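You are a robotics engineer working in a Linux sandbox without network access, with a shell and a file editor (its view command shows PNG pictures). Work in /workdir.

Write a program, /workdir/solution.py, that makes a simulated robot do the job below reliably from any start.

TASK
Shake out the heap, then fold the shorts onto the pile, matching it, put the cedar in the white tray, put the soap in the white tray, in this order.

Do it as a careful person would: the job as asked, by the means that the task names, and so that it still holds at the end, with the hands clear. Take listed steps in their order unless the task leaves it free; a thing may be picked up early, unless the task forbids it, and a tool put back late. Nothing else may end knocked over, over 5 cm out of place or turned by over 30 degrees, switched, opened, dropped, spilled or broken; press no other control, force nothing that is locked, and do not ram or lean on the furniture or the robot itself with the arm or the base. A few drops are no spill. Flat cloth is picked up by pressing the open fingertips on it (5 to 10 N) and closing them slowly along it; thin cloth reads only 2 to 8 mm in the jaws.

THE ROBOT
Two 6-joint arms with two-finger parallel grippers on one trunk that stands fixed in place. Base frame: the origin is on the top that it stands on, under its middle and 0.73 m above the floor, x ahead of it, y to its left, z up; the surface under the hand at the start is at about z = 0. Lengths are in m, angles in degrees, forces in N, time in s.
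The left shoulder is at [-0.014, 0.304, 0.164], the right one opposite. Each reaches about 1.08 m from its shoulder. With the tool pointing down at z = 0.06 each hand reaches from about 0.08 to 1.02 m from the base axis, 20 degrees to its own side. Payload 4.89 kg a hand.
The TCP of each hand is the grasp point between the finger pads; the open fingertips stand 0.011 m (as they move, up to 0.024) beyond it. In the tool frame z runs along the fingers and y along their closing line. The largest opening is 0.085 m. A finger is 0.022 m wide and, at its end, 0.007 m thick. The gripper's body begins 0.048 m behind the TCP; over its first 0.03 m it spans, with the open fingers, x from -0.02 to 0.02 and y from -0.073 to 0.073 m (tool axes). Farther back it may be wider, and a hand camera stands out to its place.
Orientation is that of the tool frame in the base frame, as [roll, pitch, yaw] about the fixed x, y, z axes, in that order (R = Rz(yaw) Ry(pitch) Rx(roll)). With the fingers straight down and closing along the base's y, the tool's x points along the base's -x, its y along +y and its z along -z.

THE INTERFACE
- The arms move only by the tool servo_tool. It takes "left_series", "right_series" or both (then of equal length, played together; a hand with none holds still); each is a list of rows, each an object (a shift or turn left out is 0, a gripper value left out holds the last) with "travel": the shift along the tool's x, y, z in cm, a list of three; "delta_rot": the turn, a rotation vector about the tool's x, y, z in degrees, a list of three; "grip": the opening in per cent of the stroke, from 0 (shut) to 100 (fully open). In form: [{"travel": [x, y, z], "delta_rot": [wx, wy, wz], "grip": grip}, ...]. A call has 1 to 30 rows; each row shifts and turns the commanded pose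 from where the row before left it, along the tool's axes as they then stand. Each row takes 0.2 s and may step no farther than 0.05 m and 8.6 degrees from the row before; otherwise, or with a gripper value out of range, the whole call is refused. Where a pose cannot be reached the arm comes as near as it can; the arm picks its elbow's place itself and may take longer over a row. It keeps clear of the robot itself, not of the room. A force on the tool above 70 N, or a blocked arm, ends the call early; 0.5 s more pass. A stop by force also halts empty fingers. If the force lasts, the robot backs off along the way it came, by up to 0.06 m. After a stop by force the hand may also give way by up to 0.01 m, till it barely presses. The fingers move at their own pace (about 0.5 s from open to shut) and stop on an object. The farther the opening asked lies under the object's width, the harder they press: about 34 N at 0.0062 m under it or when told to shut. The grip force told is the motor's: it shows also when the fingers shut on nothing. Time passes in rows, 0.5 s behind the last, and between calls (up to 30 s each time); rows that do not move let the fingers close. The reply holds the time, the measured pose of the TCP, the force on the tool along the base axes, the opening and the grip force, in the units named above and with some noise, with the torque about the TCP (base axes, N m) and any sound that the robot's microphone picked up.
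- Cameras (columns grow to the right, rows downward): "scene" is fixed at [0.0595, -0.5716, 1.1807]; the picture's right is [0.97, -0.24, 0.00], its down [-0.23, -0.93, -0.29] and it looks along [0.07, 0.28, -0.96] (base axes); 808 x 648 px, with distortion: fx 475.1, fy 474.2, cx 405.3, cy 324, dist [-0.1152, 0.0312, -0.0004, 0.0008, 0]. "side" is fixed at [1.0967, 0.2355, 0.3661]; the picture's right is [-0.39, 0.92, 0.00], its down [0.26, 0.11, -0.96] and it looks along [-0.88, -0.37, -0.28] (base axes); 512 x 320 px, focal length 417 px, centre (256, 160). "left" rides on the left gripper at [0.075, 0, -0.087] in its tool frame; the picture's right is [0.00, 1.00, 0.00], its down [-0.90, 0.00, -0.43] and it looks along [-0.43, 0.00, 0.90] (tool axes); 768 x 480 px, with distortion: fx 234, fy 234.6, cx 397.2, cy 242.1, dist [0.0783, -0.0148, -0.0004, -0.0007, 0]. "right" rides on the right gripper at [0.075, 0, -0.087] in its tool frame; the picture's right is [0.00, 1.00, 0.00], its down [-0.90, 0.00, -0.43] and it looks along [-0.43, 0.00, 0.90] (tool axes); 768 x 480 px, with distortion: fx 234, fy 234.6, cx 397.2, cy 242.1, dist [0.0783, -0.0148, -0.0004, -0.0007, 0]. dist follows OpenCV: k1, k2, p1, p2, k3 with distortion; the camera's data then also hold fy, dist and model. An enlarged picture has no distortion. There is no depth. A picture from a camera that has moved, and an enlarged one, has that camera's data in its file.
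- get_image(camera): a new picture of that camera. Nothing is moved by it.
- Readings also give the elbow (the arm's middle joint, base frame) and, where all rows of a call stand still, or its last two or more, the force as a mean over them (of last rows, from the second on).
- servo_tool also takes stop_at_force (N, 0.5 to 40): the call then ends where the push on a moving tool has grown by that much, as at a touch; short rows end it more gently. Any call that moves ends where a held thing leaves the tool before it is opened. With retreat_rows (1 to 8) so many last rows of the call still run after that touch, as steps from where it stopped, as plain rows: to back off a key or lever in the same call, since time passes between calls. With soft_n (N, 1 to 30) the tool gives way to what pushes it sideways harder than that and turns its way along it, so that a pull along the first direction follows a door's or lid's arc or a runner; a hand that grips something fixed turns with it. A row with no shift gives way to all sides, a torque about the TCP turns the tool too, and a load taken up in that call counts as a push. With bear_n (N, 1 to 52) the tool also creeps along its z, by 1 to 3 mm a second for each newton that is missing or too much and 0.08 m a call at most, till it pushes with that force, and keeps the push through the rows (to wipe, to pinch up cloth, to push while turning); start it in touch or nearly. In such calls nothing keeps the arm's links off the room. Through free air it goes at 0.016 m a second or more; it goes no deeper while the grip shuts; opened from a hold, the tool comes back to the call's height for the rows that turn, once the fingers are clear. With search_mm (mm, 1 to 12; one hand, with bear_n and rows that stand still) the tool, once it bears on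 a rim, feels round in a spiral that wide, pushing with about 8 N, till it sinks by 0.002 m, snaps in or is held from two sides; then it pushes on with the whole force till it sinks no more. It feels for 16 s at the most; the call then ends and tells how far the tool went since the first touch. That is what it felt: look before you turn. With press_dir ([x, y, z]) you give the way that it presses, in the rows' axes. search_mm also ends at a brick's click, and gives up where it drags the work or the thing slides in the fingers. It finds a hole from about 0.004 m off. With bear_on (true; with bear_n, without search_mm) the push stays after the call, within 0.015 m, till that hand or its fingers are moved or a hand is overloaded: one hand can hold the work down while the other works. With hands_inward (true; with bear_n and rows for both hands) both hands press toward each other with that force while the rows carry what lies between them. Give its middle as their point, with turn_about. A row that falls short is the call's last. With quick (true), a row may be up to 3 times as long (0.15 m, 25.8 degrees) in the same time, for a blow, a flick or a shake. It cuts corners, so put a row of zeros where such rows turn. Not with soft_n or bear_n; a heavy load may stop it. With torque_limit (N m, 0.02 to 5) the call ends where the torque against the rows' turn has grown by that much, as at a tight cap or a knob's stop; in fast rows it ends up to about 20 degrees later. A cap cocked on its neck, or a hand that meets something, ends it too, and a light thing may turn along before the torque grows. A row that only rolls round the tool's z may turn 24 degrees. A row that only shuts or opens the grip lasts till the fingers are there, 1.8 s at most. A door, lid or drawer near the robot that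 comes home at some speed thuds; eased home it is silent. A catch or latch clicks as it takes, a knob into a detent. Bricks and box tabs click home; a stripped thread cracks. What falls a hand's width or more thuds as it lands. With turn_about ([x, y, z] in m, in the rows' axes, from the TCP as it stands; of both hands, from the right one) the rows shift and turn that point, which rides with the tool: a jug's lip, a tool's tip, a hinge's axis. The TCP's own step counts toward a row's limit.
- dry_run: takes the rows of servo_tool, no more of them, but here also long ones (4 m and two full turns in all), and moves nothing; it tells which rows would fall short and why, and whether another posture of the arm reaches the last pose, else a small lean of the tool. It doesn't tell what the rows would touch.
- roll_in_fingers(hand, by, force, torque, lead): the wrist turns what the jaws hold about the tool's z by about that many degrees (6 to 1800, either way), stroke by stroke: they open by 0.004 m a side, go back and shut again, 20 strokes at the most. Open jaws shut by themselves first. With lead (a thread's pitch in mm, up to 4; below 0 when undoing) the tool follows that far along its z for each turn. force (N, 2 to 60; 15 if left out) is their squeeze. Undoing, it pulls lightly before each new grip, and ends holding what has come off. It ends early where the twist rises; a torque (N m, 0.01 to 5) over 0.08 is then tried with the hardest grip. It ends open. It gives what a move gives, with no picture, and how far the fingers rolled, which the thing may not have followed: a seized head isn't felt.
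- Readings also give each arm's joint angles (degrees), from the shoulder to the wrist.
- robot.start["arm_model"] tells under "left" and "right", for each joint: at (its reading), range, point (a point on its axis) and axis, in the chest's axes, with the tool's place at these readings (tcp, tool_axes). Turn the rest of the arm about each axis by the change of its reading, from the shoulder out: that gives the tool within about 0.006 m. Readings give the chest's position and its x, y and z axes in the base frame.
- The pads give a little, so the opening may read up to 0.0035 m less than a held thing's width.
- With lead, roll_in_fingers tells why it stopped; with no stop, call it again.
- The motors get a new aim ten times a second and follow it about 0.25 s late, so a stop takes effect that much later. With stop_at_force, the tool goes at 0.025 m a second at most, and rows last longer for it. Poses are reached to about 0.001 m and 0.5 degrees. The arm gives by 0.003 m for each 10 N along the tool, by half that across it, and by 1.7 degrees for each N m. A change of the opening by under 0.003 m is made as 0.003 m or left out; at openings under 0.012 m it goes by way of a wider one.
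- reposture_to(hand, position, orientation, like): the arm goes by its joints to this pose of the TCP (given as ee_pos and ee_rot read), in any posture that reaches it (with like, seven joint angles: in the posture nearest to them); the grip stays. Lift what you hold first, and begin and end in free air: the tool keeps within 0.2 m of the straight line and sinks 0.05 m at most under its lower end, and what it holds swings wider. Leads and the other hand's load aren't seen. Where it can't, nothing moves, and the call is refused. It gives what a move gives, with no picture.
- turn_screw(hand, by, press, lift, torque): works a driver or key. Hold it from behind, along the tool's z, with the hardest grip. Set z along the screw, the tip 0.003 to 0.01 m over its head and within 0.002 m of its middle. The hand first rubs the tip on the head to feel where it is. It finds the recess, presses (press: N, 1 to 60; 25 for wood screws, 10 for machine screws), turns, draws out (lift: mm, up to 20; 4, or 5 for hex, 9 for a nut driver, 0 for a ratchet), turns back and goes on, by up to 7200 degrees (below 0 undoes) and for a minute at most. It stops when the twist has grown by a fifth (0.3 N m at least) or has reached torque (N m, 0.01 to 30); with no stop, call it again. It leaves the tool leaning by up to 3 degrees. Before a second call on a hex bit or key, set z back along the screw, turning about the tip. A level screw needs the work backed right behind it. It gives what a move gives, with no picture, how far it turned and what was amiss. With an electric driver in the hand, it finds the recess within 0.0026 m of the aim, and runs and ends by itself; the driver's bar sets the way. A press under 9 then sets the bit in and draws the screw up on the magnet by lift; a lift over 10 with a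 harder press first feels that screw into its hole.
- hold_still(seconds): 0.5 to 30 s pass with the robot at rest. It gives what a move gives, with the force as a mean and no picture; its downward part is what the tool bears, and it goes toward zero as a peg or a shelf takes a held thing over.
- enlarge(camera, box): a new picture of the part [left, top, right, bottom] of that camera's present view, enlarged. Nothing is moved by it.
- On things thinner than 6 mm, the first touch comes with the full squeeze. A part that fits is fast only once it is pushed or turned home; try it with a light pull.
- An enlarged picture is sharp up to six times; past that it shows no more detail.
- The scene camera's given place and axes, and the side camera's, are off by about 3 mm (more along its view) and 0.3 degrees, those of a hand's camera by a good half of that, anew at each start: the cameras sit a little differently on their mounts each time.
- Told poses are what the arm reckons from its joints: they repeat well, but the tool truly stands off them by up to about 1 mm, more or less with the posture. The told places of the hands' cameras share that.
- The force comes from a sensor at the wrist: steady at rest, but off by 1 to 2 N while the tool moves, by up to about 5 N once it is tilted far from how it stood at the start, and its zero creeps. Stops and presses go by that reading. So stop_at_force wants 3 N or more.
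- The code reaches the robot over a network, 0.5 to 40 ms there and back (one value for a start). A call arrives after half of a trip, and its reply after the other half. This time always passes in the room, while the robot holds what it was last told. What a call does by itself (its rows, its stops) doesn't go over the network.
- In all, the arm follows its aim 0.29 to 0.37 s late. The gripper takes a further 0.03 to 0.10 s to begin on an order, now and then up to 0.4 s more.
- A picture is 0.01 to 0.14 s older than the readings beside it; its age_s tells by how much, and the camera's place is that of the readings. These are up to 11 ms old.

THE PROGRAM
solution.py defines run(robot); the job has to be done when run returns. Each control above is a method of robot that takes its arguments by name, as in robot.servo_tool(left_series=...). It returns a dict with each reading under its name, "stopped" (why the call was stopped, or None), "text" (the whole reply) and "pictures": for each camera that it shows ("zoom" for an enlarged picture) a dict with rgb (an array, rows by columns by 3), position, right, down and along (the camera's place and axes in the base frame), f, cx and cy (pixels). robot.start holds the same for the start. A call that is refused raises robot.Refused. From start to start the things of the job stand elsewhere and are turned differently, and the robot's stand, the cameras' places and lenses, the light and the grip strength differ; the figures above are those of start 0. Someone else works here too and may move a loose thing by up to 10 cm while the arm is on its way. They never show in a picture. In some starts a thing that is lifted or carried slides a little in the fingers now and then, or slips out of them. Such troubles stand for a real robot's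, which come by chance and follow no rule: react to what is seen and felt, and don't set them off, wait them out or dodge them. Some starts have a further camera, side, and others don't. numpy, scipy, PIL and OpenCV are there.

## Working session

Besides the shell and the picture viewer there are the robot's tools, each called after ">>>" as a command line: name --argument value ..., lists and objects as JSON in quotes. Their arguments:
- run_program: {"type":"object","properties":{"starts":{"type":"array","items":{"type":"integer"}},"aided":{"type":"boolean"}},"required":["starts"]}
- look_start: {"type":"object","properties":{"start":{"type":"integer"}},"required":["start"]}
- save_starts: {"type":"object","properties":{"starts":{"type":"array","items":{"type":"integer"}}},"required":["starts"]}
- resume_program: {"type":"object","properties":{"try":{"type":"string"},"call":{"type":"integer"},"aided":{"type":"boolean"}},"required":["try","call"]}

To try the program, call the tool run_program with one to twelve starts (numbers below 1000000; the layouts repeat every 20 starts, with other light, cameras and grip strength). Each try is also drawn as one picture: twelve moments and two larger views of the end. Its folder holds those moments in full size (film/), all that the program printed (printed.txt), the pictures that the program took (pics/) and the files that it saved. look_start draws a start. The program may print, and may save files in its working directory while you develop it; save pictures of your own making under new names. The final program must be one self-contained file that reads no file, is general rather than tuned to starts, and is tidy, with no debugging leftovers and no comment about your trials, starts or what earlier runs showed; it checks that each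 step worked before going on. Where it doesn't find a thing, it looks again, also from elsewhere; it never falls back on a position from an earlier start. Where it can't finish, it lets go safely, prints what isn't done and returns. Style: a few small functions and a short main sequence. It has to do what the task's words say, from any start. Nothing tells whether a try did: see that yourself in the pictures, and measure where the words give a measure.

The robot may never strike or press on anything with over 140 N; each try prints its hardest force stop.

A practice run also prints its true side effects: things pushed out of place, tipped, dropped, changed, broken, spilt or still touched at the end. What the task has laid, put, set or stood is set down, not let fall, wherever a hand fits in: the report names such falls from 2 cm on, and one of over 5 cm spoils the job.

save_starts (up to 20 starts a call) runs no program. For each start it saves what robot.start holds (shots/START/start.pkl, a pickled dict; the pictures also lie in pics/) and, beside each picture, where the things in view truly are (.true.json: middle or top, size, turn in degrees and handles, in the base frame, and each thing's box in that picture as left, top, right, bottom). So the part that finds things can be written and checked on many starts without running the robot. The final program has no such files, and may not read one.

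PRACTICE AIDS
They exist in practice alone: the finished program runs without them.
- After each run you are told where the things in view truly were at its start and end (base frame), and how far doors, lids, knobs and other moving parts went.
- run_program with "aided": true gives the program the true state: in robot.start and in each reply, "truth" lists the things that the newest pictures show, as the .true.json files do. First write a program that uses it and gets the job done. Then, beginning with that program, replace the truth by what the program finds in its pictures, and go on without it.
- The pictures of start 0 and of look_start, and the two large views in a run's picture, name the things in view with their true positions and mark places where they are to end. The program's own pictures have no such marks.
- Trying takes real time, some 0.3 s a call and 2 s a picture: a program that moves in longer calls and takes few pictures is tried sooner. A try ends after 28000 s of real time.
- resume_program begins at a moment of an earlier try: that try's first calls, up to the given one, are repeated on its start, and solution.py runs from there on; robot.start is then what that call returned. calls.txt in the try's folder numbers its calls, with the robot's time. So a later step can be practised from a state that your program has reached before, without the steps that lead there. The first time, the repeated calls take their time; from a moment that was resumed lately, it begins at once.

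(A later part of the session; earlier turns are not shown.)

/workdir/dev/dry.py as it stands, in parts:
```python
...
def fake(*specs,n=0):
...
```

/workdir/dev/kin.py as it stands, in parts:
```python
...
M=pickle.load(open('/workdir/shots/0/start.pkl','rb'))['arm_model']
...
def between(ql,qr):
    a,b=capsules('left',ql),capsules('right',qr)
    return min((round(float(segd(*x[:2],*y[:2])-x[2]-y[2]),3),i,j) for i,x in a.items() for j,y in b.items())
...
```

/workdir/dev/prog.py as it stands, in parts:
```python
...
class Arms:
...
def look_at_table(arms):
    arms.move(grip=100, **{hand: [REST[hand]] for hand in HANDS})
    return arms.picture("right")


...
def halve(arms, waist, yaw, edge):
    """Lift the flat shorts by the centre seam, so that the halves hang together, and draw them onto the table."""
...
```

```bash
cd /workdir/dev; cat > prof.py <<'E'
from dry import fake
import prog, kin, numpy as np
from prog import *
def prof(f,pre=None):
    a=Arms(fake(n=0)); a.robot.checking=False; look_at_table(a)
    if pre: pre(a)
    F=a.robot.robot; old=F.servo_tool
    def st(**kw):
        N=len(kw.get('left_series') or kw['right_series']); print('call',N)
        for i in range(N):
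            r=old(**{k:(v[i:i+1] if k.endswith('series') else v) for k,v in kw.items()})
            print(i,r['left_ee_pos'].round(3),F.q['left'].round().astype(int),r['right_ee_pos'].round(3),F.q['right'].round().astype(int),kin.between(F.q['left'],F.q['right']))
        return r
    F.servo_tool=st
    f(a)
if __name__=='__main__':
    print(kin.M['left']['range'])
    prog.VARIANT=1
    prof(lambda a:halve(a,np.array([0.143,-0.397]),-0.7,0.565))
E
python3 prof.py | sed -n 1,90p | cut -c1-170
```

```text
[[-170.0, 170.0], [-95.0, 112.0], [0.0, 0.0], [2.0, 164.0], [-66.0, 273.0], [-170.0, 170.0], [-175.0, 175.0]]
call 17
0 [0.432 0.183 0.284] [ 16  -7 105  95  91 -25] [ 0.577 -0.402  0.311] [-10  20  69  59  95  -9] (0.395, 'sh', 'sh')
1 [0.414 0.146 0.268] [ 21  -4 104  94  92 -15] [ 0.574 -0.404  0.292] [-11  20  72  62  95  -9] (0.368, 'w2', 'elbow')
2 [0.396 0.109 0.252] [ 26   0 102  92  91  -5] [ 0.571 -0.406  0.273] [-11  20  75  64  96  -9] (0.331, 'w3', 'elbow')
3 [0.378 0.072 0.236] [ 31   4 100  91  89   4] [ 0.568 -0.408  0.254] [-11  20  78  67  96 -10] (0.298, 'w3', 'elbow')
4 [0.36  0.035 0.22 ] [34  8 98 89 87 11] [ 0.565 -0.41   0.235] [-11  20  80  69  96 -10] (0.269, 'w3', 'elbow')
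5 [ 0.342 -0.002  0.204] [38 12 95 88 83 19] [ 0.562 -0.412  0.216] [-12  20  83  72  96 -10] (0.244, 'w3', 'elbow')
6 [ 0.324 -0.039  0.188] [41 16 93 88 80 25] [ 0.559 -0.414  0.197] [-12  21  85  74  96 -10] (0.22, 'fing', 'upper')
7 [ 0.306 -0.076  0.172] [43 20 90 88 76 31] [ 0.556 -0.416  0.178] [-12  21  87  77  96 -10] (0.188, 'fing', 'sh')
8 [ 0.288 -0.113  0.156] [45 24 88 88 71 37] [ 0.553 -0.418  0.159] [-12  22  89  79  97 -10] (0.154, 'cam', 'upper')
9 [ 0.27 -0.15  0.14] [47 28 85 90 66 42] [ 0.55 -0.42  0.14] [-12  23  91  82  97 -10] (0.118, 'cam', 'upper')
10 [ 0.257 -0.191  0.128] [51 33 80 90 65 45] [ 0.531 -0.417  0.128] [-13  21  95  84  97 -10] (0.084, 'cam', 'upper')
11 [ 0.244 -0.232  0.115] [53 37 75 90 64 48] [ 0.512 -0.413  0.115] [-13  20  99  86  97 -10] (0.056, 'cam', 'upper')
12 [ 0.231 -0.274  0.103] [56 42 68 90 63 51] [ 0.492 -0.41   0.103] [-13  19 103  89  97 -10] (0.036, 'cam', 'upper')
13 [ 0.218 -0.315  0.091] [58 48 61 89 61 53] [ 0.473 -0.407  0.091] [-13  18 107  91  97 -10] (0.031, 'cam', 'upper')
14 [ 0.205 -0.356  0.078] [61 54 51 86 60 55] [ 0.454 -0.404  0.078] [-13  16 111  93  97 -10] (0.041, 'cam', 'sh')
15 [ 0.192 -0.397  0.066] [63 61 40 83 60 57] [ 0.435 -0.4    0.066] [-13  16 115  96  97 -10] (0.035, 'cam', 'sh')
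16 [ 0.192 -0.397  0.026] [63 63 42 87 60 57] [ 0.415 -0.4    0.026] [-14  17 120 103  97 -11] (0.033, 'cam', 'sh')
call 6
0 [ 0.192 -0.397  0.026] [63 63 42 87 60 57] [ 0.415 -0.4    0.026] [-14  17 120 103  97 -11] (0.033, 'cam', 'sh')
1 [ 0.192 -0.397  0.026] [63 63 42 87 60 57] [ 0.415 -0.4    0.026] [-14  17 120 103  97 -11] (0.033, 'cam', 'sh')
2 [ 0.192 -0.397  0.026] [63 63 42 87 60 57] [ 0.415 -0.4    0.026] [-14  17 120 103  97 -11] (0.033, 'cam', 'sh')
3 [ 0.192 -0.397  0.026] [63 63 42 87 60 57] [ 0.415 -0.4    0.026] [-14  17 120 103  97 -11] (0.033, 'cam', 'sh')
4 [ 0.192 -0.397  0.026] [63 63 42 87 60 57] [ 0.415 -0.4    0.026] [-14  17 120 103  97 -11] (0.033, 'cam', 'sh')
5 [ 0.192 -0.397  0.026] [63 63 42 87 60 57] [ 0.415 -0.4    0.026] [-14  17 120 103  97 -11] (0.033, 'cam', 'sh')
call 21
0 [ 0.216 -0.393  0.044] [62 63 39 83 61 55] [ 0.437 -0.403  0.037] [-13  19 115  99  97 -10] (0.042, 'w3', 'w2')
1 [ 0.241 -0.389  0.063] [60 63 35 79 63 53] [ 0.46  -0.405  0.048] [-13  22 110  95  97 -10] (0.047, 'w3', 'w2')
2 [ 0.265 -0.384  0.081] [59 64 30 75 65 51] [ 0.482 -0.408  0.059] [-12  24 104  90  98 -10] (0.05, 'w3', 'fore')
3 [ 0.29 -0.38  0.1 ] [58 65 24 71 67 49] [ 0.505 -0.41   0.07 ] [-12  26  99  86  98  -9] (0.046, 'w3', 'fore')
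4 [ 0.307 -0.365  0.122] [58 64 23 69 72 44] [ 0.512 -0.415  0.085] [-14  26  97  83  95  -6] (0.049, 'w2', 'upper')
5 [ 0.325 -0.35   0.145] [58 61 25 69 77 38] [ 0.52 -0.42  0.1 ] [-16  25  95  80  92  -3] (0.041, 'w2', 'upper')
6 [ 0.342 -0.335  0.167] [57 57 29 72 81 32] [ 0.527 -0.425  0.115] [-18  25  93  78  89   1] (0.038, 'w2', 'upper')
7 [ 0.36 -0.32  0.19] [57 53 34 76 85 26] [ 0.535 -0.43   0.13 ] [-19  25  91  76  86   4] (0.041, 'w2', 'elbow')
8 [ 0.374 -0.312  0.218] [56 49 38 80 88 21] [ 0.534 -0.432  0.148] [-21  22  93  76  84   8] (0.043, 'w2', 'elbow')
9 [ 0.388 -0.304  0.246] [56 44 43 86 90 16] [ 0.533 -0.434  0.166] [-23  18  94  77  82  12] (0.051, 'w2', 'elbow')
10 [ 0.402 -0.296  0.274] [55 40 47 91 91 10] [ 0.532 -0.436  0.184] [-24  15  95  78  80  16] (0.065, 'w2', 'elbow')
11 [ 0.416 -0.288  0.302] [54 36 51 97 91  4] [ 0.531 -0.438  0.202] [-25  12  96  78  78  20] (0.084, 'w2', 'elbow')
12 [ 0.43 -0.28  0.33] [ 52  33  55 103  89  -3] [ 0.53 -0.44  0.22] [-26   9  97  79  76  25] (0.109, 'w2', 'elbow')
13 [ 0.434 -0.282  0.361] [ 52  31  55 105  88  -5] [ 0.524 -0.435  0.24 ] [-27   7  96  77  74  28] (0.119, 'w2', 'elbow')
14 [ 0.437 -0.285  0.391] [ 51  29  55 108  86  -8] [ 0.518 -0.43   0.26 ] [-28   5  96  75  72  31] (0.132, 'w2', 'elbow')
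15 [ 0.441 -0.287  0.422] [ 50  28  55 110  84 -11] [ 0.511 -0.425  0.28 ] [-29   3  96  73  71  35] (0.141, 'fing', 'cam')
16 [ 0.445 -0.29   0.453] [ 49  27  54 113  82 -13] [ 0.505 -0.42   0.3  ] [-30   0  96  71  69  38] (0.139, 'fing', 'cam')
17 [ 0.449 -0.292  0.483] [ 48  26  53 115  79 -15] [ 0.499 -0.415  0.32 ] [-31  -2  96  69  67  41] (0.138, 'fing', 'cam')
18 [ 0.452 -0.295  0.514] [ 47  26  52 116  75 -17] [ 0.493 -0.41   0.34 ] [-32  -5  96  67  65  44] (0.137, 'fing', 'cam')
19 [ 0.456 -0.297  0.544] [ 46  26  50 118  72 -19] [ 0.486 -0.405  0.36 ] [-33  -7  95  66  63  48] (0.136, 'fing', 'cam')
20 [ 0.46  -0.3    0.575] [ 45  26  47 119  67 -20] [ 0.48 -0.4   0.38] [-34  -9  95  64  61  51] (0.136, 'fing', 'cam')
call 8
0 [ 0.46  -0.3    0.625] [ 45  30  33 109  67 -20] [ 0.48 -0.4   0.43] [-34  -8  87  57  61  51] (0.136, 'fing', 'cam')
1 [ 0.46  -0.3    0.625] [ 45  30  33 109  67 -20] [ 0.48 -0.4   0.43] [-34  -8  87  57  61  51] (0.136, 'fing', 'cam')
2 [ 0.46  -0.3    0.575] [ 45  26  47 119  67 -20] [ 0.48 -0.4   0.38] [-34  -9  95  64  61  51] (0.136, 'fing', 'cam')
3 [ 0.46  -0.3    0.575] [ 45  26  47 119  67 -20] [ 0.48 -0.4   0.38] [-34  -9  95  64  61  51] (0.136, 'fing', 'cam')
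4 [ 0.46  -0.3    0.625] [ 45  30  34 109  67 -20] [ 0.48 -0.4   0.43] [-34  -8  87  57  61  51] (0.136, 'fing', 'cam')
5 [ 0.46  -0.3    0.625] [ 45  30  34 109  67 -20] [ 0.48 -0.4   0.43] [-34  -8  87  57  61  51] (0.136, 'fing', 'cam')
6 [ 0.46  -0.3    0.575] [ 45  26  47 119  67 -20] [ 0.48 -0.4   0.38] [-34  -9  95  64  61  51] (0.136, 'fing', 'cam')
7 [ 0.46  -0.3    0.575] [ 45  26  47 119  67 -20] [ 0.48 -0.4   0.38] [-34  -9  95  64  61  51] (0.136, 'fing', 'cam')
call 17
0 [ 0.49  -0.296  0.564] [ 43  27  48 122  65 -22] [ 0.506 -0.408  0.378] [-32  -6  92  66  62  53] (0.138, 'fing', 'cam')
1 [ 0.52  -0.292  0.553] [ 40  29  48 124  63 -23] [ 0.532 -0.416  0.377] [-31  -2  89  68  62  54] (0.141, 'fing', 'cam')
2 [ 0.55  -0.288  0.542] [ 38  30  48 126  61 -24] [ 0.558 -0.424  0.375] [-30   1  85  70  63  56] (0.144, 'fing', 'cam')
3 [ 0.58  -0.284  0.531] [ 36  33  47 128  59 -24] [ 0.584 -0.432  0.374] [-29   5  82  71  63  57] (0.148, 'fing', 'cam')
4 [ 0.61 -0.28  0.52] [ 34  35  46 130  57 -25] [ 0.61  -0.44   0.372] [-28   9  78  71  64  58] (0.154, 'fing', 'cam')
5 [ 0.61  -0.274  0.486] [ 34  34  51 132  58 -26] [ 0.61  -0.439  0.346] [-28   9  82  75  64  59] (0.155, 'fing', 'cam')
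6 [ 0.61  -0.268  0.452] [ 34  33  55 133  59 -28] [ 0.61  -0.437  0.319] [-28   9  86  79  64  59] (0.156, 'fing', 'cam')
7 [ 0.61  -0.262  0.417] [ 34  33  59 135  60 -29] [ 0.61  -0.436  0.293] [-28   9  89  83  64  59] (0.158, 'fing', 'cam')
8 [ 0.61  -0.257  0.383] [ 34  33  63 136  61 -30] [ 0.61  -0.435  0.266] [-28  10  92  87  64  59] (0.159, 'fing', 'cam')
9 [ 0.61  -0.251  0.349] [ 34  33  66 137  62 -31] [ 0.61  -0.434  0.24 ] [-27  10  95  91  64  59] (0.161, 'fing', 'cam')
10 [ 0.61  -0.245  0.315] [ 34  34  68 138  63 -32] [ 0.61  -0.432  0.213] [-27  11  98  95  64  59] (0.163, 'fing', 'cam')
11 [ 0.61  -0.239  0.281] [ 34  35  71 139  64 -33] [ 0.61  -0.431  0.187] [-27  13 101  99  64  59] (0.165, 'fing', 'cam')
12 [ 0.61  -0.233  0.247] [ 34  36  73 140  66 -34] [ 0.61  -0.43   0.161] [-27  14 103 103  64  59] (0.167, 'fing', 'cam')
13 [ 0.61  -0.227  0.212] [ 34  37  74 141  67 -35] [ 0.61  -0.429  0.134] [-27  16 105 107  64  60] (0.17, 'fing', 'cam')
14 [ 0.61  -0.222  0.178] [ 34  39  76 142  68 -36] [ 0.61  -0.427  0.108] [-27  18 107 111  64  60] (0.172, 'fing', 'cam')
15 [ 0.61  -0.216  0.144] [ 34  41  77 143  70 -36] [ 0.61  -0.426  0.081] [-27  20 109 114  63  60] (0.175, 'fing', 'cam')
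16 [ 0.61 -0.21  0.11] [ 34  42  78 144  71 -37] [ 0.61  -0.425  0.055] [-27  23 110 118  63  60] (0.177, 'fing', 'cam')
call 17
0 [ 0.589 -0.217  0.095] [ 36  43  80 147  73 -34] [ 0.609 -0.43   0.051] [-26  23 109 117  65  57] (0.177, 'fing', 'cam')
1 [ 0.567 -0.225  0.08 ] [ 38  43  82 149  74 -31] [ 0.607 -0.435  0.047] [-26  24 108 116  67  53] (0.177, 'fing', 'cam')
2 [ 0.546 -0.232  0.065] [ 40  43  84 151  76 -29] [ 0.606 -0.44   0.044] [-26  25 107 115  69  50] (0.176, 'w3', 'cam')
3 [ 0.525 -0.24   0.05 ] [ 41  44  85 153  77 -26] [ 0.605 -0.445  0.04 ] [-25  25 107 115  71  47] (0.177, 'w3', 'cam')
4 [ 0.502 -0.251  0.049] [ 44  43  86 155  79 -22] [ 0.595 -0.45   0.039] [-26  25 107 114  72  43] (0.176, 'w3', 'cam')
5 [ 0.48  -0.262  0.047] [ 46  43  87 156  81 -18] [ 0.585 -0.455  0.038] [-26  24 108 113  74  39] (0.176, 'w3', 'cam')
6 [ 0.457 -0.274  0.046] [ 48  43  88 157  83 -14] [ 0.575 -0.46   0.036] [-27  24 108 112  75  36] (0.167, 'w2', 'sh')
7 [ 0.435 -0.285  0.045] [ 51  43  88 158  85 -10] [ 0.565 -0.465  0.035] [-27  24 109 111  76  32] (0.143, 'w2', 'sh')
8 [ 0.411 -0.276  0.045] [ 52  41  92 160  85 -11] [ 0.538 -0.457  0.035] [-28  21 113 113  76  31] (0.137, 'w2', 'sh')
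9 [ 0.387 -0.266  0.045] [ 53  39  96 161  84 -11] [ 0.512 -0.45   0.035] [-29  17 118 114  77  31] (0.122, 'fing', 'sh')
10 [ 0.363 -0.257  0.044] [ 54  38  99 163  84 -11] [ 0.485 -0.442  0.035] [-29  14 122 115  77  30] (0.099, 'fing', 'sh')
11 [ 0.339 -0.247  0.044] [ 55  36 103 165  84 -12] [ 0.458 -0.434  0.035] [-30  11 127 116  77  29] (0.078, 'fing', 'sh')
12 [ 0.316 -0.238  0.044] [ 56  34 106 166  84 -12] [ 0.432 -0.427  0.035] [-31   8 131 117  77  28] (0.059, 'fing', 'sh')
13 [ 0.292 -0.228  0.044] [ 57  33 109 168  84 -12] [ 0.405 -0.419  0.035] [-32   4 135 117  78  27] (0.044, 'fing', 'sh')
```

```bash
cd /workdir/runs; python3 - <<'E'
import json,glob
for d in ('023_start13','023_start19','024_start13','024_start19','024_start18','024_start16'):
    fs=sorted(glob.glob(d+'/truth_*.json'))
    for f in fs[::-1]:
        T=json.load(open(f)); g=[x for x in T if 'green' in x['name']]
        if g: print(d,{k:v for k,v in g[0].items() if k not in('box','name','own_corners')}); break
T=json.load(open(sorted(glob.glob('024_start19/truth_*.json'))[-1]))
for x in T:
    if 'green' not in x['name']: print(x)
E
```

```text
023_start13 {'centre': [0.281, 0.13, 0.052], 'corners': [[0.183, 0.24, 0.042], [0.112, 0.03, 0.037], [0.386, -0.005, 0.055], [0.413, 0.277, 0.055]], 'top_z': 0.079, 'lies_open': 0.31, 'neck': [0.111, 0.037, 0.043]}
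023_start19 {'centre': [0.284, 0.13, 0.049], 'corners': [[0.393, 0.289, 0.058], [0.198, 0.268, 0.066], [0.128, -0.007, 0.053], [0.419, 0.021, 0.056]], 'top_z': 0.08, 'lies_open': 0.31, 'neck': [0.128, -0.007, 0.053]}
024_start13 {'centre': [0.283, 0.11, 0.05], 'corners': [[0.155, 0.248, 0.061], [0.134, 0.0, 0.057], [0.394, -0.026, 0.058], [0.412, 0.247, 0.062]], 'top_z': 0.073, 'lies_open': 0.31, 'neck': [0.136, -0.001, 0.047]}
024_start19 {'centre': [0.288, 0.113, 0.05], 'corners': [[0.388, 0.263, 0.07], [0.182, 0.265, 0.044], [0.161, -0.044, 0.052], [0.421, -0.006, 0.052]], 'top_z': 0.075, 'lies_open': 0.31, 'neck': [0.162, -0.033, 0.054]}
024_start18 {'centre': [0.284, 0.136, 0.051], 'corners': [[0.257, 0.325, 0.046], [0.119, 0.043, 0.053], [0.37, -0.014, 0.058], [0.424, 0.261, 0.067]], 'top_z': 0.072, 'lies_open': 0.31, 'neck': [0.121, 0.053, 0.07]}
024_start16 {'centre': [0.253, 0.036, 0.049], 'corners': [[0.229, 0.284, 0.06], [0.126, -0.116, 0.021], [0.271, -0.151, 0.011], [0.419, 0.232, 0.05]], 'top_z': 0.096, 'lies_open': 0.36, 'neck': [0.224, 0.033, 0.041]}
{'name': 'cedar', 'centre': [0.458, 0.286, 0.024], 'size': [0.03, 0.036, 0.024], 'yaw': 98.0, 'tilt': 0, 'foot_top_z': [0.012, 0.036]}
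{'name': 'cedar dish', 'top': [0.459, 0.26, 0.012], 'size': [0.114, 0.062], 'yaw': 98.0}
{'name': 'soap', 'centre': [0.462, 0.236, 0.022], 'size': [0.034, 0.044, 0.02], 'yaw': 98.0, 'tilt': 0, 'foot_top_z': [0.012, 0.032]}
{'name': 'white tray', 'centre': [0.459, 0.26, 0.017], 'size': [0.12, 0.068, 0.018], 'yaw': 98.0, 'tilt': 0, 'foot_top_z': [0.008, 0.026]}
{'name': 'linen board', 'centre': [0.317, 0.144, 0.004], 'size': [0.34, 0.4, 0.008], 'yaw': 98.0, 'tilt': 0, 'foot_top_z': [0.0, 0.008]}
{'name': 'folded orange shorts', 'centre': [0.265, 0.14, 0.032], 'size': [0.317, 0.278, 0.016], 'yaw': 99.0, 'tilt': 0, 'foot_top_z': [0.024, 0.04]}
{'name': 'folded orange shorts', 'centre': [0.282, 0.139, 0.016], 'size': [0.317, 0.278, 0.016], 'yaw': 97.0, 'tilt': 0, 'foot_top_z': [0.005, 0.026]}
```

View /workdir/runs/024_start13/film.png

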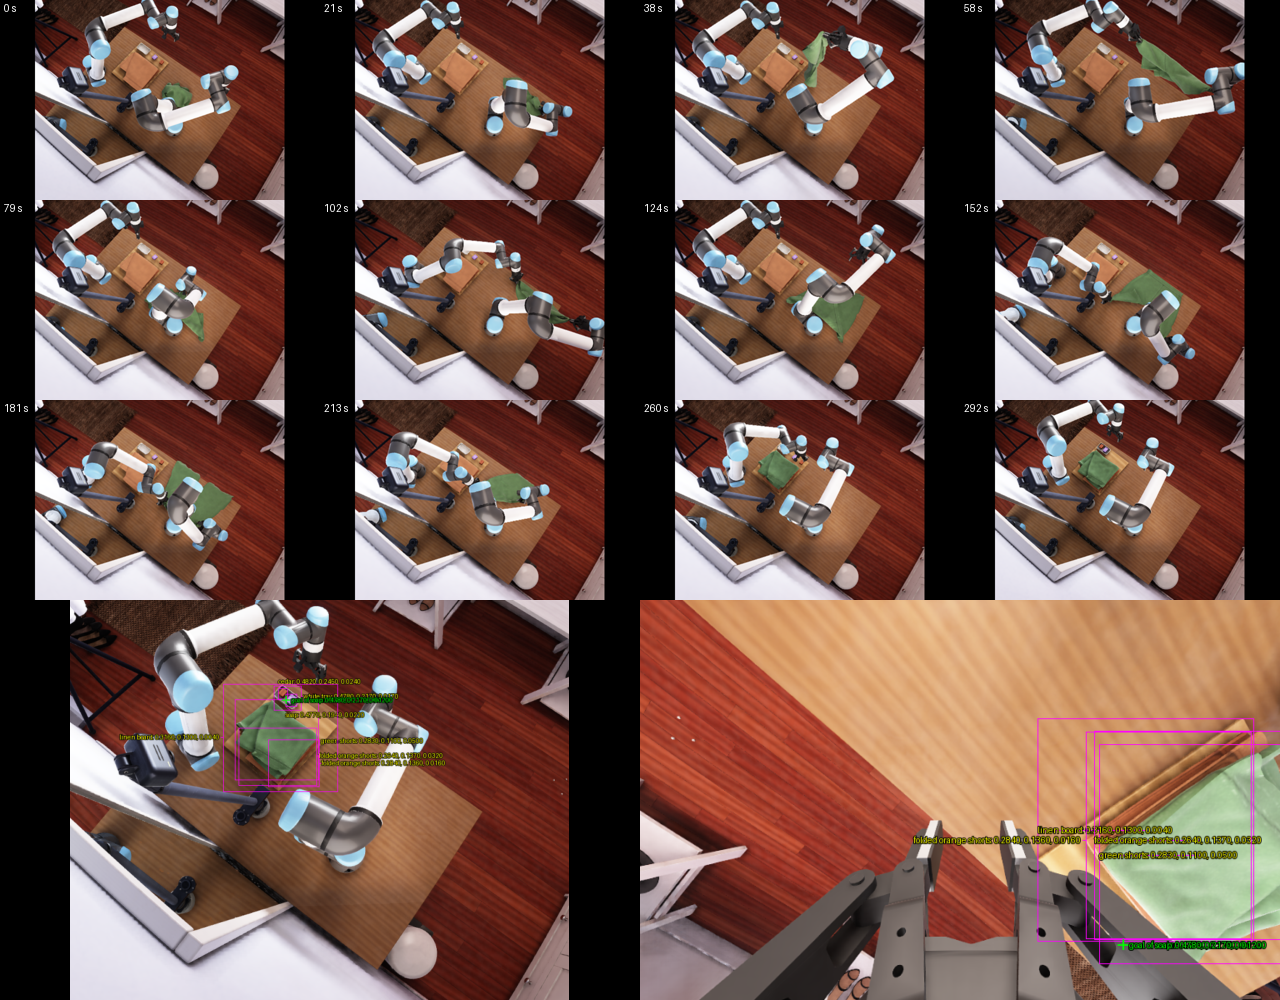

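```bash
cd /workdir/dev; P=../runs/024_start13/pics; Q=../runs/024_start19/pics; ls $Q | grep -v json | tr '\n' ' '; python3 m.py -h 300 $P/100_side.png $P/103_side.png $P/105_side.png $P/107_side.png $P/117_side.png $P/120_side.png $P/122_side.png $P/124_side.png $P/126_side.png $P/130_side.png $P/133_side.png $P/136_side.png; sed -n 253,356p ../runs/024_start13/log.txt | grep -v -E "get_i|   O" | cut -c1-150
```

```text
000_left.png 000_right.png 000_scene.png 000_side.png 002_right.png 004_right.png 018_right.png 027_left.png 043_right.png 052_left.png 060_right.png 068_left.png 082_right.png 096_right.png 098_side.png 101_side.png 103_side.png 105_side.png 108_side.png 110_side.png 113_side.png 115_right.png 118_left.png 120_side.png 122_side.png 124_side.png 127_side.png 129_side.png 131_side.png 133_side.png 135_side.png 138_side.png 141_side.png 143_left.png 145_left.png 147_left.png 158_left.png 160_left.png 162_left.png 173_left.png #74 servo move<carry<halve<advance<fold_shorts t=199.9 rt=48 14:03:09  
   l [ 0.459 -0.302  0.57 ] F [0.3, -1.5, -10.8] w 0.0049 33.6 J [ 45  26  47 119  68 -20]
   r [ 0.478 -0.398  0.38 ] F [-1.8, 1.7, 7.3] w 0.0043 34.0 J [-34 -10  95  64  61  50]
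   T [[0.431 -0.383 0.048] [0.516 -0.297 0.049] [0.405 -0.295 0.419] [0.432 -0.304 0.396]] n [0.458 -0.297 0.528] open 0.13 C  top 0.57
#76 servo shake<halve<advance<fold_shorts t=202.2 rt=14 14:03:24  
   l [ 0.458 -0.302  0.57 ] F [0.7, -1.2, -9.1] w 0.0043 33.7 J [ 45  26  47 119  68 -20]
   r [ 0.478 -0.398  0.38 ] F [-1.8, 2.1, 7.1] w 0.0043 33.7 J [-34 -10  95  64  61  50]
   T [[0.422 -0.381 0.047] [0.519 -0.3 0.048] [0.405 -0.29 0.421] [0.433 -0.3 0.397]] n [0.457 -0.297 0.529] open 0.12 C  top 0.57
#78 servo move<carry<halve<advance<fold_shorts t=206.6 rt=23 14:03:50  
   l [ 0.61  -0.213  0.112] F [0.2, -0.5, -1.1] w 0.0043 33.9 J [ 34  43  78 144  71 -37]
   r [ 0.607 -0.428  0.052] F [-1.3, 0.5, -0.4] w 0.0043 34.3 J [-27  22 111 119  64  60]
   T [[0.625 -0.485 -0.297] [0.671 -0.479 -0.31] [0.583 -0.177 -0.049] [0.592 -0.219 -0.072]] n [0.603 -0.197 0.073] open 0.13 C  top 0.108
#80 servo move<carry<halve<advance<fold_shorts t=210.8 rt=28 14:04:19  
   l [ 0.22  -0.2    0.043] F [0.6, 0.2, 0.1] w 0.0043 33.7 J [ 61  28 117 172  84 -12]
   r [ 0.325 -0.396  0.037] F [0.7, -0.3, 3.1] w 0.0043 33.7 J [-37  -9 146 115  79  23]
   T [[0.574 -0.47 -0.077] [0.61 -0.445 -0.086] [0.339 -0.119 0.025] [0.369 -0.143 0.01]] n [0.207 -0.186 0.006] open 0.42 C  top 0.042
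#82 servo grip<halve<advance<fold_shorts t=211.9 rt=8 14:04:28  
   l [ 0.22  -0.2    0.043] F [0.6, 0.4, -0.3] w 0.0383 0.0 J [ 61  28 117 172  84 -12]
   r [ 0.325 -0.396  0.037] F [-0.9, 0.3, 1.1] w 0.0383 0.0 J [-37  -9 146 115  79  23]
   T [[0.571 -0.469 -0.08] [0.607 -0.443 -0.091] [0.341 -0.117 0.025] [0.37 -0.143 0.01]] n [0.202 -0.179 0.004] open 0.44 C  top 0.03
#83 servo move<halve<advance<fold_shorts t=213.2 rt=8 14:04:37  
   l [ 0.219 -0.15   0.129] F [-0.3, 0.0, -0.6] w 0.0383 0.0 J [ 58  13 122 161  82 -15]
   r [ 0.371 -0.45   0.11 ] F [-1.5, 0.7, 0.7] w 0.0389 0.1 J [-39  -9 132 100  81  21]
   T [[0.569 -0.469 -0.08] [0.603 -0.444 -0.092] [0.341 -0.117 0.025] [0.37 -0.143 0.01]] n [0.202 -0.179 0.004] open 0.44 C  top 0.029
#85 servo move<look_at_table<advance<fold_shorts t=216.2 rt=7 14:04:46  
   l [0.451 0.219 0.3  ] F [-0.5, 0.2, 0.5] w 0.0853 0.0 J [  9 -10 106  96  90 -36]
   r [ 0.58  -0.401  0.33 ] F [-0.4, 0.6, 1.2] w 0.0853 0.1 J [-10  20  66  57  95  -9]
   T [[0.569 -0.469 -0.08] [0.604 -0.444 -0.092] [0.341 -0.117 0.025] [0.37 -0.143 0.01]] n [0.202 -0.179 0.004] open 0.44 C  top 0.029
#87 servo move<look_at_pile<find_pile<advance<fold_shorts t=218.3 rt=2 14:04:50  
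   l [0.36 0.13 0.34] F [0.7, 0.3, 0.2] w 0.0853 0.1 J [23 -8 96 77 86 22]
   T [[0.569 -0.469 -0.08] [0.604 -0.444 -0.092] [0.341 -0.117 0.025] [0.37 -0.143 0.01]] n [0.202 -0.179 0.004] open 0.44 C  top 0.029
   WARN {'right wall': (0.017, 9)}
#89 servo move<fold_onto_pile<advance<fold_shorts t=223.1 rt=16 14:05:10  
   l [ 0.515 -0.299  0.031] F [0.5, 0.3, 0.9] w 0.0645 0.1 J [45 61 43 99 76 69]
   r [ 0.323 -0.388  0.032] F [0.7, 0.4, 0.4] w 0.0645 0.1 J [-23 -18 156 138  90 -48]
   T [[0.57 -0.469 -0.08] [0.604 -0.444 -0.092] [0.341 -0.117 0.025] [0.37 -0.143 0.01]] n [0.202 -0.179 0.004] open 0.44 C  top 0.027
#91 servo pinch<fold_onto_pile<advance<fold_shorts t=231.1 rt=148 14:07:40  
   l [ 0.514 -0.3    0.03 ] F [0.0, -0.2, 7.4] w 0.0084 18.0 J [45 61 44 99 76 69]
   r [ 0.324 -0.388  0.031] F [1.9, 0.8, 6.0] w 0.0089 32.9 J [-23 -18 157 140  90 -48]
   T [[0.583 -0.465 -0.071] [0.611 -0.423 -0.074] [0.357 -0.132 0.025] [0.381 -0.156 0.011]] n [0.213 -0.189 0.007] open 0.41 C  top 0.041
#93 servo move<carry<carry<fold_onto_pile<advance t=233.6 rt=29 14:08:11  
   l [ 0.529 -0.182  0.315] F [0.0, -0.5, -1.5] w 0.0073 13.5 J [37 38 44 79 75 82]
   r [ 0.381 -0.33   0.317] F [-0.2, 0.8, -1.2] w 0.0081 29.7 J [ -8 -26 114  88  90 -53]
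   T [[0.525 -0.158 0.057] [0.595 -0.145 0.115] [0.44 -0.191 0.082] [0.475 -0.214 0.089]] n [0.342 -0.308 0.062] open 0.08 C  top 0.325
#95 servo shake<fold_onto_pile<advance<fold_shorts t=235.9 rt=32 14:08:44  
   l [ 0.529 -0.182  0.315] F [0.0, 0.0, -1.2] w 0.0073 13.6 J [37 38 44 79 75 82]
   r [ 0.381 -0.331  0.316] F [0.4, 1.4, -0.9] w 0.0081 30.4 J [ -8 -26 114  88  90 -53]
   T [[0.535 -0.166 0.057] [0.597 -0.15 0.115] [0.445 -0.198 0.079] [0.481 -0.221 0.089]] n [0.349 -0.315 0.06] open 0.07 C  top 0.324
#97 servo move<carry<carry<fold_onto_pile<advance t=239.4 rt=77 14:10:03  
   l [0.263 0.207 0.328] F [1.1, -2.1, -0.4] w 0.0073 13.7 J [ 23  -9  99  56  95 116]
   r [0.25  0.001 0.329] F [-0.8, 2.4, -0.3] w 0.0073 28.1 J [ 35  -2  95  73  66 -57]
   T [[0.241 0.241 0.078] [0.286 0.293 0.141] [0.197 0.158 0.106] [0.243 0.161 0.108]] n [0.186 0.016 0.081] open 0.08 C [[0.273 0.297 0.145] [0.172 0
#99 servo move<carry<carry<fold_onto_pile<advance t=241.1 rt=34 14:10:39  
   l [0.16  0.212 0.301] F [1.5, -3.5, -1.0] w 0.0073 12.6 J [ 25 -14 109  48  87 118]
   r [0.145 0.003 0.301] F [-1.0, 3.9, 0.1] w 0.0073 28.1 J [ 40  -4 104  68  55 -61]
   T [[0.117 0.244 0.055] [0.152 0.301 0.115] [0.072 0.161 0.089] [0.12 0.163 0.087]] n [0.061 0.017 0.063] open 0.09 C [[0.139 0.303 0.121] [0.05 0.0
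#101 hold_ fold_onto_pile<advance<fold_shorts t=242.2 rt=18 14:10:59  
   l [0.16  0.212 0.3  ] F [1.5, -3.3, -0.7] w 0.0073 13.1 J [ 25 -14 109  48  87 118]
   r [0.145 0.003 0.301] F [-0.9, 3.6, -0.2] w 0.0073 27.9 J [ 40  -4 104  68  55 -61]
   T [[0.139 0.243 0.054] [0.153 0.301 0.116] [0.088 0.16 0.085] [0.135 0.162 0.087]] n [0.08 0.015 0.059] open 0.08 C [[0.14 0.3 0.12] [0.064 0.007 0
#103 servo move<carry<carry<fold_onto_pile<advance t=246.0 rt=93 14:12:34  
   l [0.397 0.203 0.077] F [-1.0, -0.4, 0.7] w 0.0073 13.2 J [ 13  14 113  97  90 100]
   r [ 0.384 -0.006  0.077] F [-3.5, 1.8, 4.6] w 0.0073 28.2 J [ 29  24 101  99  72 -63]
   T [[0.158 0.248 0.048] [0.225 0.303 0.052] [0.161 0.154 0.073] [0.185 0.161 0.054]] n [0.136 -0.001 0.048] open 0.3 C [[0.155 0.247 0.062] [0.135 0
#105 servo grip<fold_onto_pile<advance<fold_shorts t=247.6 rt=28 14:13:05  
   l [0.398 0.204 0.077] F [0.1, 0.6, 0.2] w 0.0381 0.2 J [ 13  14 114  97  90 101]
   r [ 0.384 -0.006  0.076] F [-1.2, 0.2, 1.3] w 0.0383 0.1 J [ 29  24 101  99  72 -63]
   T [[0.158 0.248 0.047] [0.224 0.303 0.051] [0.159 0.153 0.071] [0.184 0.16 0.053]] n [0.136 -0.001 0.047] open 0.31 C [[0.155 0.248 0.061] [0.134 0
#106 servo move<fold_onto_pile<advance<fold_shorts t=248.9 rt=18 14:13:23  
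   l [0.432 0.204 0.137] F [0.4, 0.6, -0.1] w 0.0381 0.0 J [ 12  13 104  87  90 100]
   r [ 0.418 -0.007  0.137] F [-0.8, 0.1, 1.5] w 0.0383 0.1 J [ 27  22  93  90  73 -64]
   T [[0.158 0.248 0.047] [0.224 0.303 0.051] [0.159 0.153 0.071] [0.184 0.16 0.053]] n [0.136 -0.001 0.047] open 0.31 C [[0.155 0.248 0.061] [0.134 0
```

View /workdir/dev/a.jpg

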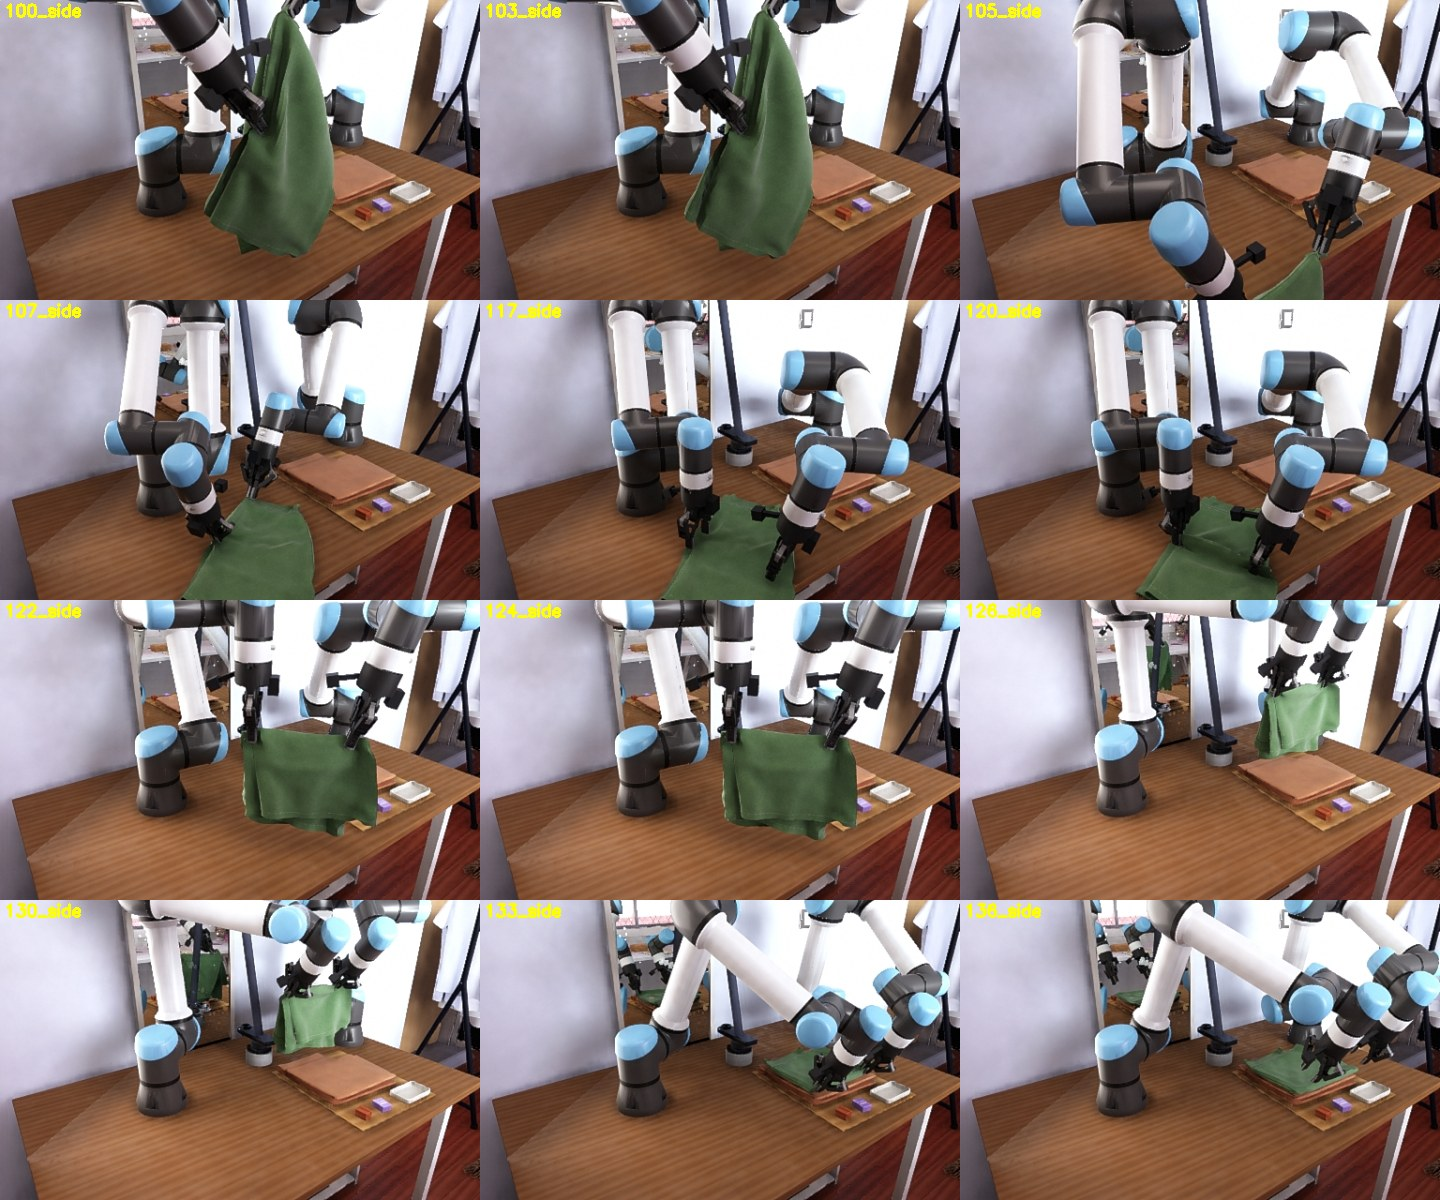

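```bash
cd /workdir/dev; cat > hs.py <<'E'
import re,sys,glob,numpy as np
np.set_printoptions(suppress=True,linewidth=200,precision=3)
def blocks(d):
    out=[]; st={}
    for b in open(d+'/log.txt').read().split('\n#'):
        h=b.split('\n')[0]
        if 'get_i' in h: continue
        for k in 'lr':
            r=re.search(r'\n   %s \[(.*?)\] F \[(.*?)\] w (\S+)'%k,b)
            if r: st[k]=np.array(r.group(1).split(),float); st[k+'w']=float(r.group(3)); st[k+'F']=np.array(r.group(2).split(','),float)
        T=re.search(r'T \[\[(.*?)\]\] n \[(.*?)\]',b)
        st['C']=np.array([c.split() for c in T.group(1).split('] [')],float) if T else None
        st['n']=np.array(T.group(2).split(),float) if T else None
        out.append(dict(st,h=h))
    return out
if __name__=='__main__':
  for d in sorted(sum([glob.glob('/workdir/runs/%s*'%a) for a in sys.argv[1:]],[])):
    B=blocks(d)
    for i,b in enumerate(B):
        if 'pinch<halve' in b['h'] and b['C'] is not None:
            a=B[i-1]; o=np.r_[np.argsort(-a['C'][:2,1]),2+np.argsort(-a['C'][2:,1])]
            seam=np.polyfit([a['l'][0],a['r'][0]],[a['l'][1],a['r'][1]],1); rel=lambda C:(C[:,1]-np.polyval(seam,C[:,0]))[o]
            print(d[-11:],b['h'].split()[0],'before HL HR WL WR',rel(a['C']),'x',a['C'][o,0],'neck',(a['n'][1]-np.polyval(seam,a['n'][0])).round(3),'gather',rel(b['C'])-rel(a['C']),'w',b['lw'],b['rw'])
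            j=i+1
            while j<len(B) and 'halve' in B[j]['h']:
                c=B[j]; j+=1
                if c['C'] is None or 'grip' in c['h'] or not('carry' in c['h'] or 'shake' in c['h']): continue
                C=c['C'][o]; dl=np.linalg.norm(C-c['l'],axis=1); dr=np.linalg.norm(C-c['r'],axis=1); u=(c['r']-c['l']); s=np.linalg.norm(u); u/=s
                U=(C-c['l'])@u; V=np.sqrt(dl**2-U**2)
                print('     span %.3f F %.0f'%(s,np.linalg.norm(c['lF'])),'dl',dl,'dr',dr,'u',U,'v',V,'z %.2f'%c['l'][2])
E
python3 hs.py 022 023 024
```

```text
/022_start5 304 before HL HR WL WR [ 0.286 -0.284  0.179 -0.17 ] x [0.591 0.582 0.19  0.183] neck 0.014 gather [-0.003  0.022 -0.019  0.019] w 0.0084 0.004
     span 0.227 F 4 dl [0.521 0.51  0.18  0.158] dr [0.358 0.345 0.189 0.219] u [0.43  0.425 0.107 0.062] v [0.295 0.282 0.145 0.145] z 0.52
     span 0.229 F 3 dl [0.53  0.516 0.187 0.162] dr [0.358 0.346 0.203 0.239] u [0.448 0.434 0.101 0.048] v [0.284 0.279 0.158 0.155] z 0.20
     span 0.231 F 3 dl [0.472 0.439 0.171 0.148] dr [0.305 0.269 0.242 0.279] u [ 0.397  0.375  0.052 -0.006] v [0.255 0.227 0.163 0.148] z 0.04
/022_start8 154 before HL HR WL WR [ 0.297 -0.275  0.17  -0.172] x [0.572 0.581 0.189 0.196] neck -0.006 gather [-0.014  0.007 -0.018  0.015] w 0.006 0.0084
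     span 0.222 F 12 dl [0.511 0.515 0.152 0.164] dr [0.37  0.352 0.163 0.14 ] u [0.389 0.43  0.103 0.128] v [0.33  0.284 0.112 0.103] z 0.51
     span 0.231 F 11 dl [0.525 0.527 0.16  0.171] dr [0.373 0.354 0.177 0.157] u [0.412 0.445 0.103 0.126] v [0.326 0.283 0.122 0.117] z 0.20
     span 0.231 F 1 dl [0.466 0.445 0.143 0.153] dr [0.307 0.271 0.186 0.159] u [0.381 0.386 0.085 0.111] v [0.268 0.223 0.116 0.105] z 0.05
/022_start9 88 before HL HR WL WR [ 0.289 -0.292  0.175 -0.178] x [0.577 0.588 0.199 0.187] neck 0.009 gather [-0.016  0.021 -0.019  0.02 ] w 0.0089 0.0033
     span 0.220 F 9 dl [0.515 0.508 0.163 0.164] dr [0.364 0.357 0.157 0.143] u [0.41  0.407 0.115 0.124] v [0.311 0.304 0.116 0.107] z 0.51
     span 0.233 F 8 dl [0.529 0.521 0.168 0.175] dr [0.366 0.357 0.187 0.169] u [0.43  0.426 0.102 0.121] v [0.308 0.3   0.134 0.127] z 0.20
     span 0.232 F 1 dl [0.468 0.428 0.153 0.156] dr [0.302 0.266 0.208 0.179] u [0.392 0.358 0.073 0.099] v [0.256 0.234 0.135 0.12 ] z 0.04
023_start13 75 before HL HR WL WR [ 0.237 -0.28   0.167 -0.165] x [0.608 0.577 0.172 0.165] neck 0.013 gather [-0.015  0.019 -0.017  0.014] w 0.0084 0.0041
     span 0.214 F 5 dl [0.523 0.523 0.173 0.177] dr [0.37  0.353 0.22  0.179] u [0.427 0.456 0.064 0.105] v [0.303 0.257 0.161 0.143] z 0.50
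     span 0.222 F 1 dl [0.481 0.481 0.191 0.185] dr [0.377 0.354 0.294 0.26 ] u [ 0.312  0.351 -0.001  0.035] v [0.366 0.33  0.191 0.181] z 0.09
     span 0.221 F 1 dl [0.459 0.48  0.161 0.165] dr [0.299 0.298 0.277 0.259] u [ 0.385  0.431 -0.005  0.019] v [0.251 0.211 0.161 0.163] z 0.04
023_start16 46 before HL HR WL WR [ 0.294 -0.281  0.182 -0.182] x [0.593 0.603 0.159 0.169] neck -0.006 gather [-0.01   0.02  -0.026  0.021] w 0.0063 0.0036
     span 0.214 F 8 dl [0.505 0.508 0.161 0.167] dr [0.362 0.352 0.185 0.158] u [0.397 0.421 0.088 0.114] v [0.313 0.284 0.135 0.122] z 0.50
     span 0.224 F 4 dl [0.518 0.519 0.164 0.176] dr [0.363 0.353 0.222 0.187] u [0.415 0.435 0.063 0.103] v [0.309 0.283 0.152 0.142] z 0.17
     span 0.223 F 1 dl [0.459 0.446 0.162 0.162] dr [0.3   0.275 0.245 0.21 ] u [0.381 0.389 0.035 0.071] v [0.255 0.219 0.158 0.145] z 0.04
023_start18 82 before HL HR WL WR [ 0.272 -0.26   0.169 -0.175] x [0.6   0.589 0.173 0.174] neck -0.003 gather [-0.01   0.006 -0.018  0.01 ] w 0.008 0.0035
     span 0.219 F 1 dl [0.535 0.522 0.187 0.197] dr [0.36  0.34  0.264 0.227] u [0.467 0.468 0.03  0.081] v [0.261 0.232 0.185 0.18 ] z 0.50
     span 0.221 F 1 dl [0.532 0.522 0.194 0.202] dr [0.362 0.342 0.282 0.242] u [0.454 0.463 0.015 0.071] v [0.277 0.242 0.193 0.189] z 0.17
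     span 0.223 F 1 dl [0.477 0.458 0.169 0.175] dr [0.308 0.279 0.293 0.248] u [ 0.41   0.407 -0.017  0.043] v [0.245 0.211 0.168 0.17 ] z 0.04
023_start19 46 before HL HR WL WR [ 0.279 -0.278  0.19  -0.171] x [0.599 0.602 0.167 0.165] neck 0.002 gather [-0.014  0.02  -0.024  0.015] w 0.0061 0.0048
     span 0.211 F 5 dl [0.503 0.503 0.171 0.168] dr [0.358 0.352 0.175 0.132] u [0.401 0.409 0.103 0.131] v [0.304 0.292 0.137 0.105] z 0.50
     span 0.222 F 2 dl [0.48  0.473 0.18  0.176] dr [0.36  0.357 0.278 0.232] u [0.339 0.328 0.01  0.059] v [0.34  0.341 0.18  0.166] z 0.09
     span 0.221 F 1 dl [0.46  0.446 0.162 0.156] dr [0.292 0.27  0.287 0.228] u [ 0.395  0.397 -0.016  0.049] v [0.235 0.205 0.161 0.149] z 0.04
024_start13 72 before HL HR WL WR [ 0.303 -0.289  0.174 -0.179] x [0.582 0.59  0.165 0.158] neck -0.007 gather [-0.01   0.015 -0.025  0.016] w 0.0065 0.0057
     span 0.214 F 11 dl [0.524 0.529 0.161 0.176] dr [0.348 0.336 0.132 0.106] u [0.466 0.498 0.126 0.153] v [0.24  0.179 0.099 0.087] z 0.57
     span 0.214 F 9 dl [0.526 0.53  0.159 0.175] dr [0.349 0.338 0.137 0.109] u [0.469 0.497 0.122 0.15 ] v [0.238 0.185 0.101 0.089] z 0.57
     span 0.223 F 1 dl [0.503 0.491 0.167 0.185] dr [0.371 0.354 0.272 0.243] u [0.369 0.372 0.009 0.055] v [0.341 0.321 0.167 0.176] z 0.11
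     span 0.222 F 1 dl [0.478 0.461 0.145 0.163] dr [0.314 0.284 0.278 0.258] u [ 0.403  0.408 -0.015  0.021] v [0.257 0.214 0.144 0.162] z 0.04
024_start16 44 before HL HR WL WR [ 0.29  -0.278  0.182 -0.185] x [0.594 0.601 0.162 0.154] neck -0.009 gather [-0.013  0.009 -0.018  0.016] w 0.0108 0.0108
     span 0.216 F 1 dl [0.434 0.483 0.185 0.189] dr [0.349 0.305 0.304 0.289] u [ 0.262  0.431 -0.026 -0.003] v [0.346 0.216 0.184 0.189] z 0.18
024_start16 110 before HL HR WL WR [ 0.295 -0.299  0.182 -0.175] x [0.597 0.593 0.176 0.16 ] neck -0.001 gather [-0.014  0.017 -0.019  0.017] w 0.0069 0.0036
     span 0.211 F 12 dl [0.52  0.531 0.155 0.167] dr [0.348 0.355 0.15  0.104] u [0.461 0.477 0.109 0.146] v [0.242 0.235 0.11  0.081] z 0.57
     span 0.211 F 11 dl [0.521 0.533 0.153 0.167] dr [0.345 0.354 0.152 0.104] u [0.466 0.481 0.107 0.146] v [0.232 0.229 0.11  0.081] z 0.57
     span 0.226 F 7 dl [0.534 0.539 0.164 0.175] dr [0.358 0.367 0.184 0.143] u [0.459 0.457 0.098 0.136] v [0.272 0.285 0.132 0.111] z 0.22
     span 0.228 F 2 dl [0.469 0.44  0.149 0.152] dr [0.301 0.275 0.272 0.163] u [0.398 0.373 0.001 0.107] v [0.248 0.234 0.149 0.108] z 0.04
024_start18 55 before HL HR WL WR [ 0.287 -0.288  0.188 -0.161] x [0.591 0.587 0.168 0.167] neck 0.007 gather [-0.012  0.01  -0.022  0.018] w 0.0096 0.0109
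     span 0.211 F 9 dl [0.519 0.524 0.18  0.158] dr [0.346 0.347 0.104 0.09 ] u [0.459 0.471 0.157 0.146] v [0.242 0.231 0.088 0.061] z 0.57
     span 0.212 F 8 dl [0.522 0.528 0.178 0.158] dr [0.348 0.347 0.116 0.093] u [0.462 0.48  0.149 0.145] v [0.242 0.221 0.097 0.064] z 0.57
     span 0.226 F 4 dl [0.536 0.535 0.183 0.163] dr [0.367 0.356 0.163 0.146] u [0.45  0.467 0.128 0.125] v [0.291 0.262 0.131 0.105] z 0.22
     span 0.228 F 3 dl [0.467 0.444 0.141 0.137] dr [0.304 0.271 0.135 0.175] u [0.39  0.385 0.117 0.087] v [0.257 0.221 0.078 0.105] z 0.04
024_start19 74 before HL HR WL WR [ 0.293 -0.274  0.158 -0.168] x [0.587 0.586 0.155 0.174] neck 0.009 gather [-0.005  0.003 -0.008  0.015] w 0.0088 0.0054
     span 0.211 F 11 dl [0.532 0.522 0.167 0.148] dr [0.35  0.333 0.116 0.156] u [0.485 0.488 0.139 0.1  ] v [0.218 0.185 0.092 0.11 ] z 0.57
     span 0.212 F 10 dl [0.534 0.522 0.168 0.147] dr [0.349 0.334 0.116 0.159] u [0.489 0.486 0.141 0.097] v [0.212 0.191 0.091 0.109] z 0.57
     span 0.222 F 3 dl [0.509 0.502 0.173 0.161] dr [0.371 0.358 0.262 0.269] u [0.385 0.39  0.024 0.007] v [0.333 0.316 0.172 0.161] z 0.11
     span 0.225 F 1 dl [0.469 0.441 0.142 0.147] dr [0.298 0.271 0.261 0.272] u [ 0.405  0.381  0.005 -0.004] v [0.238 0.222 0.142 0.147] z 0.04
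```

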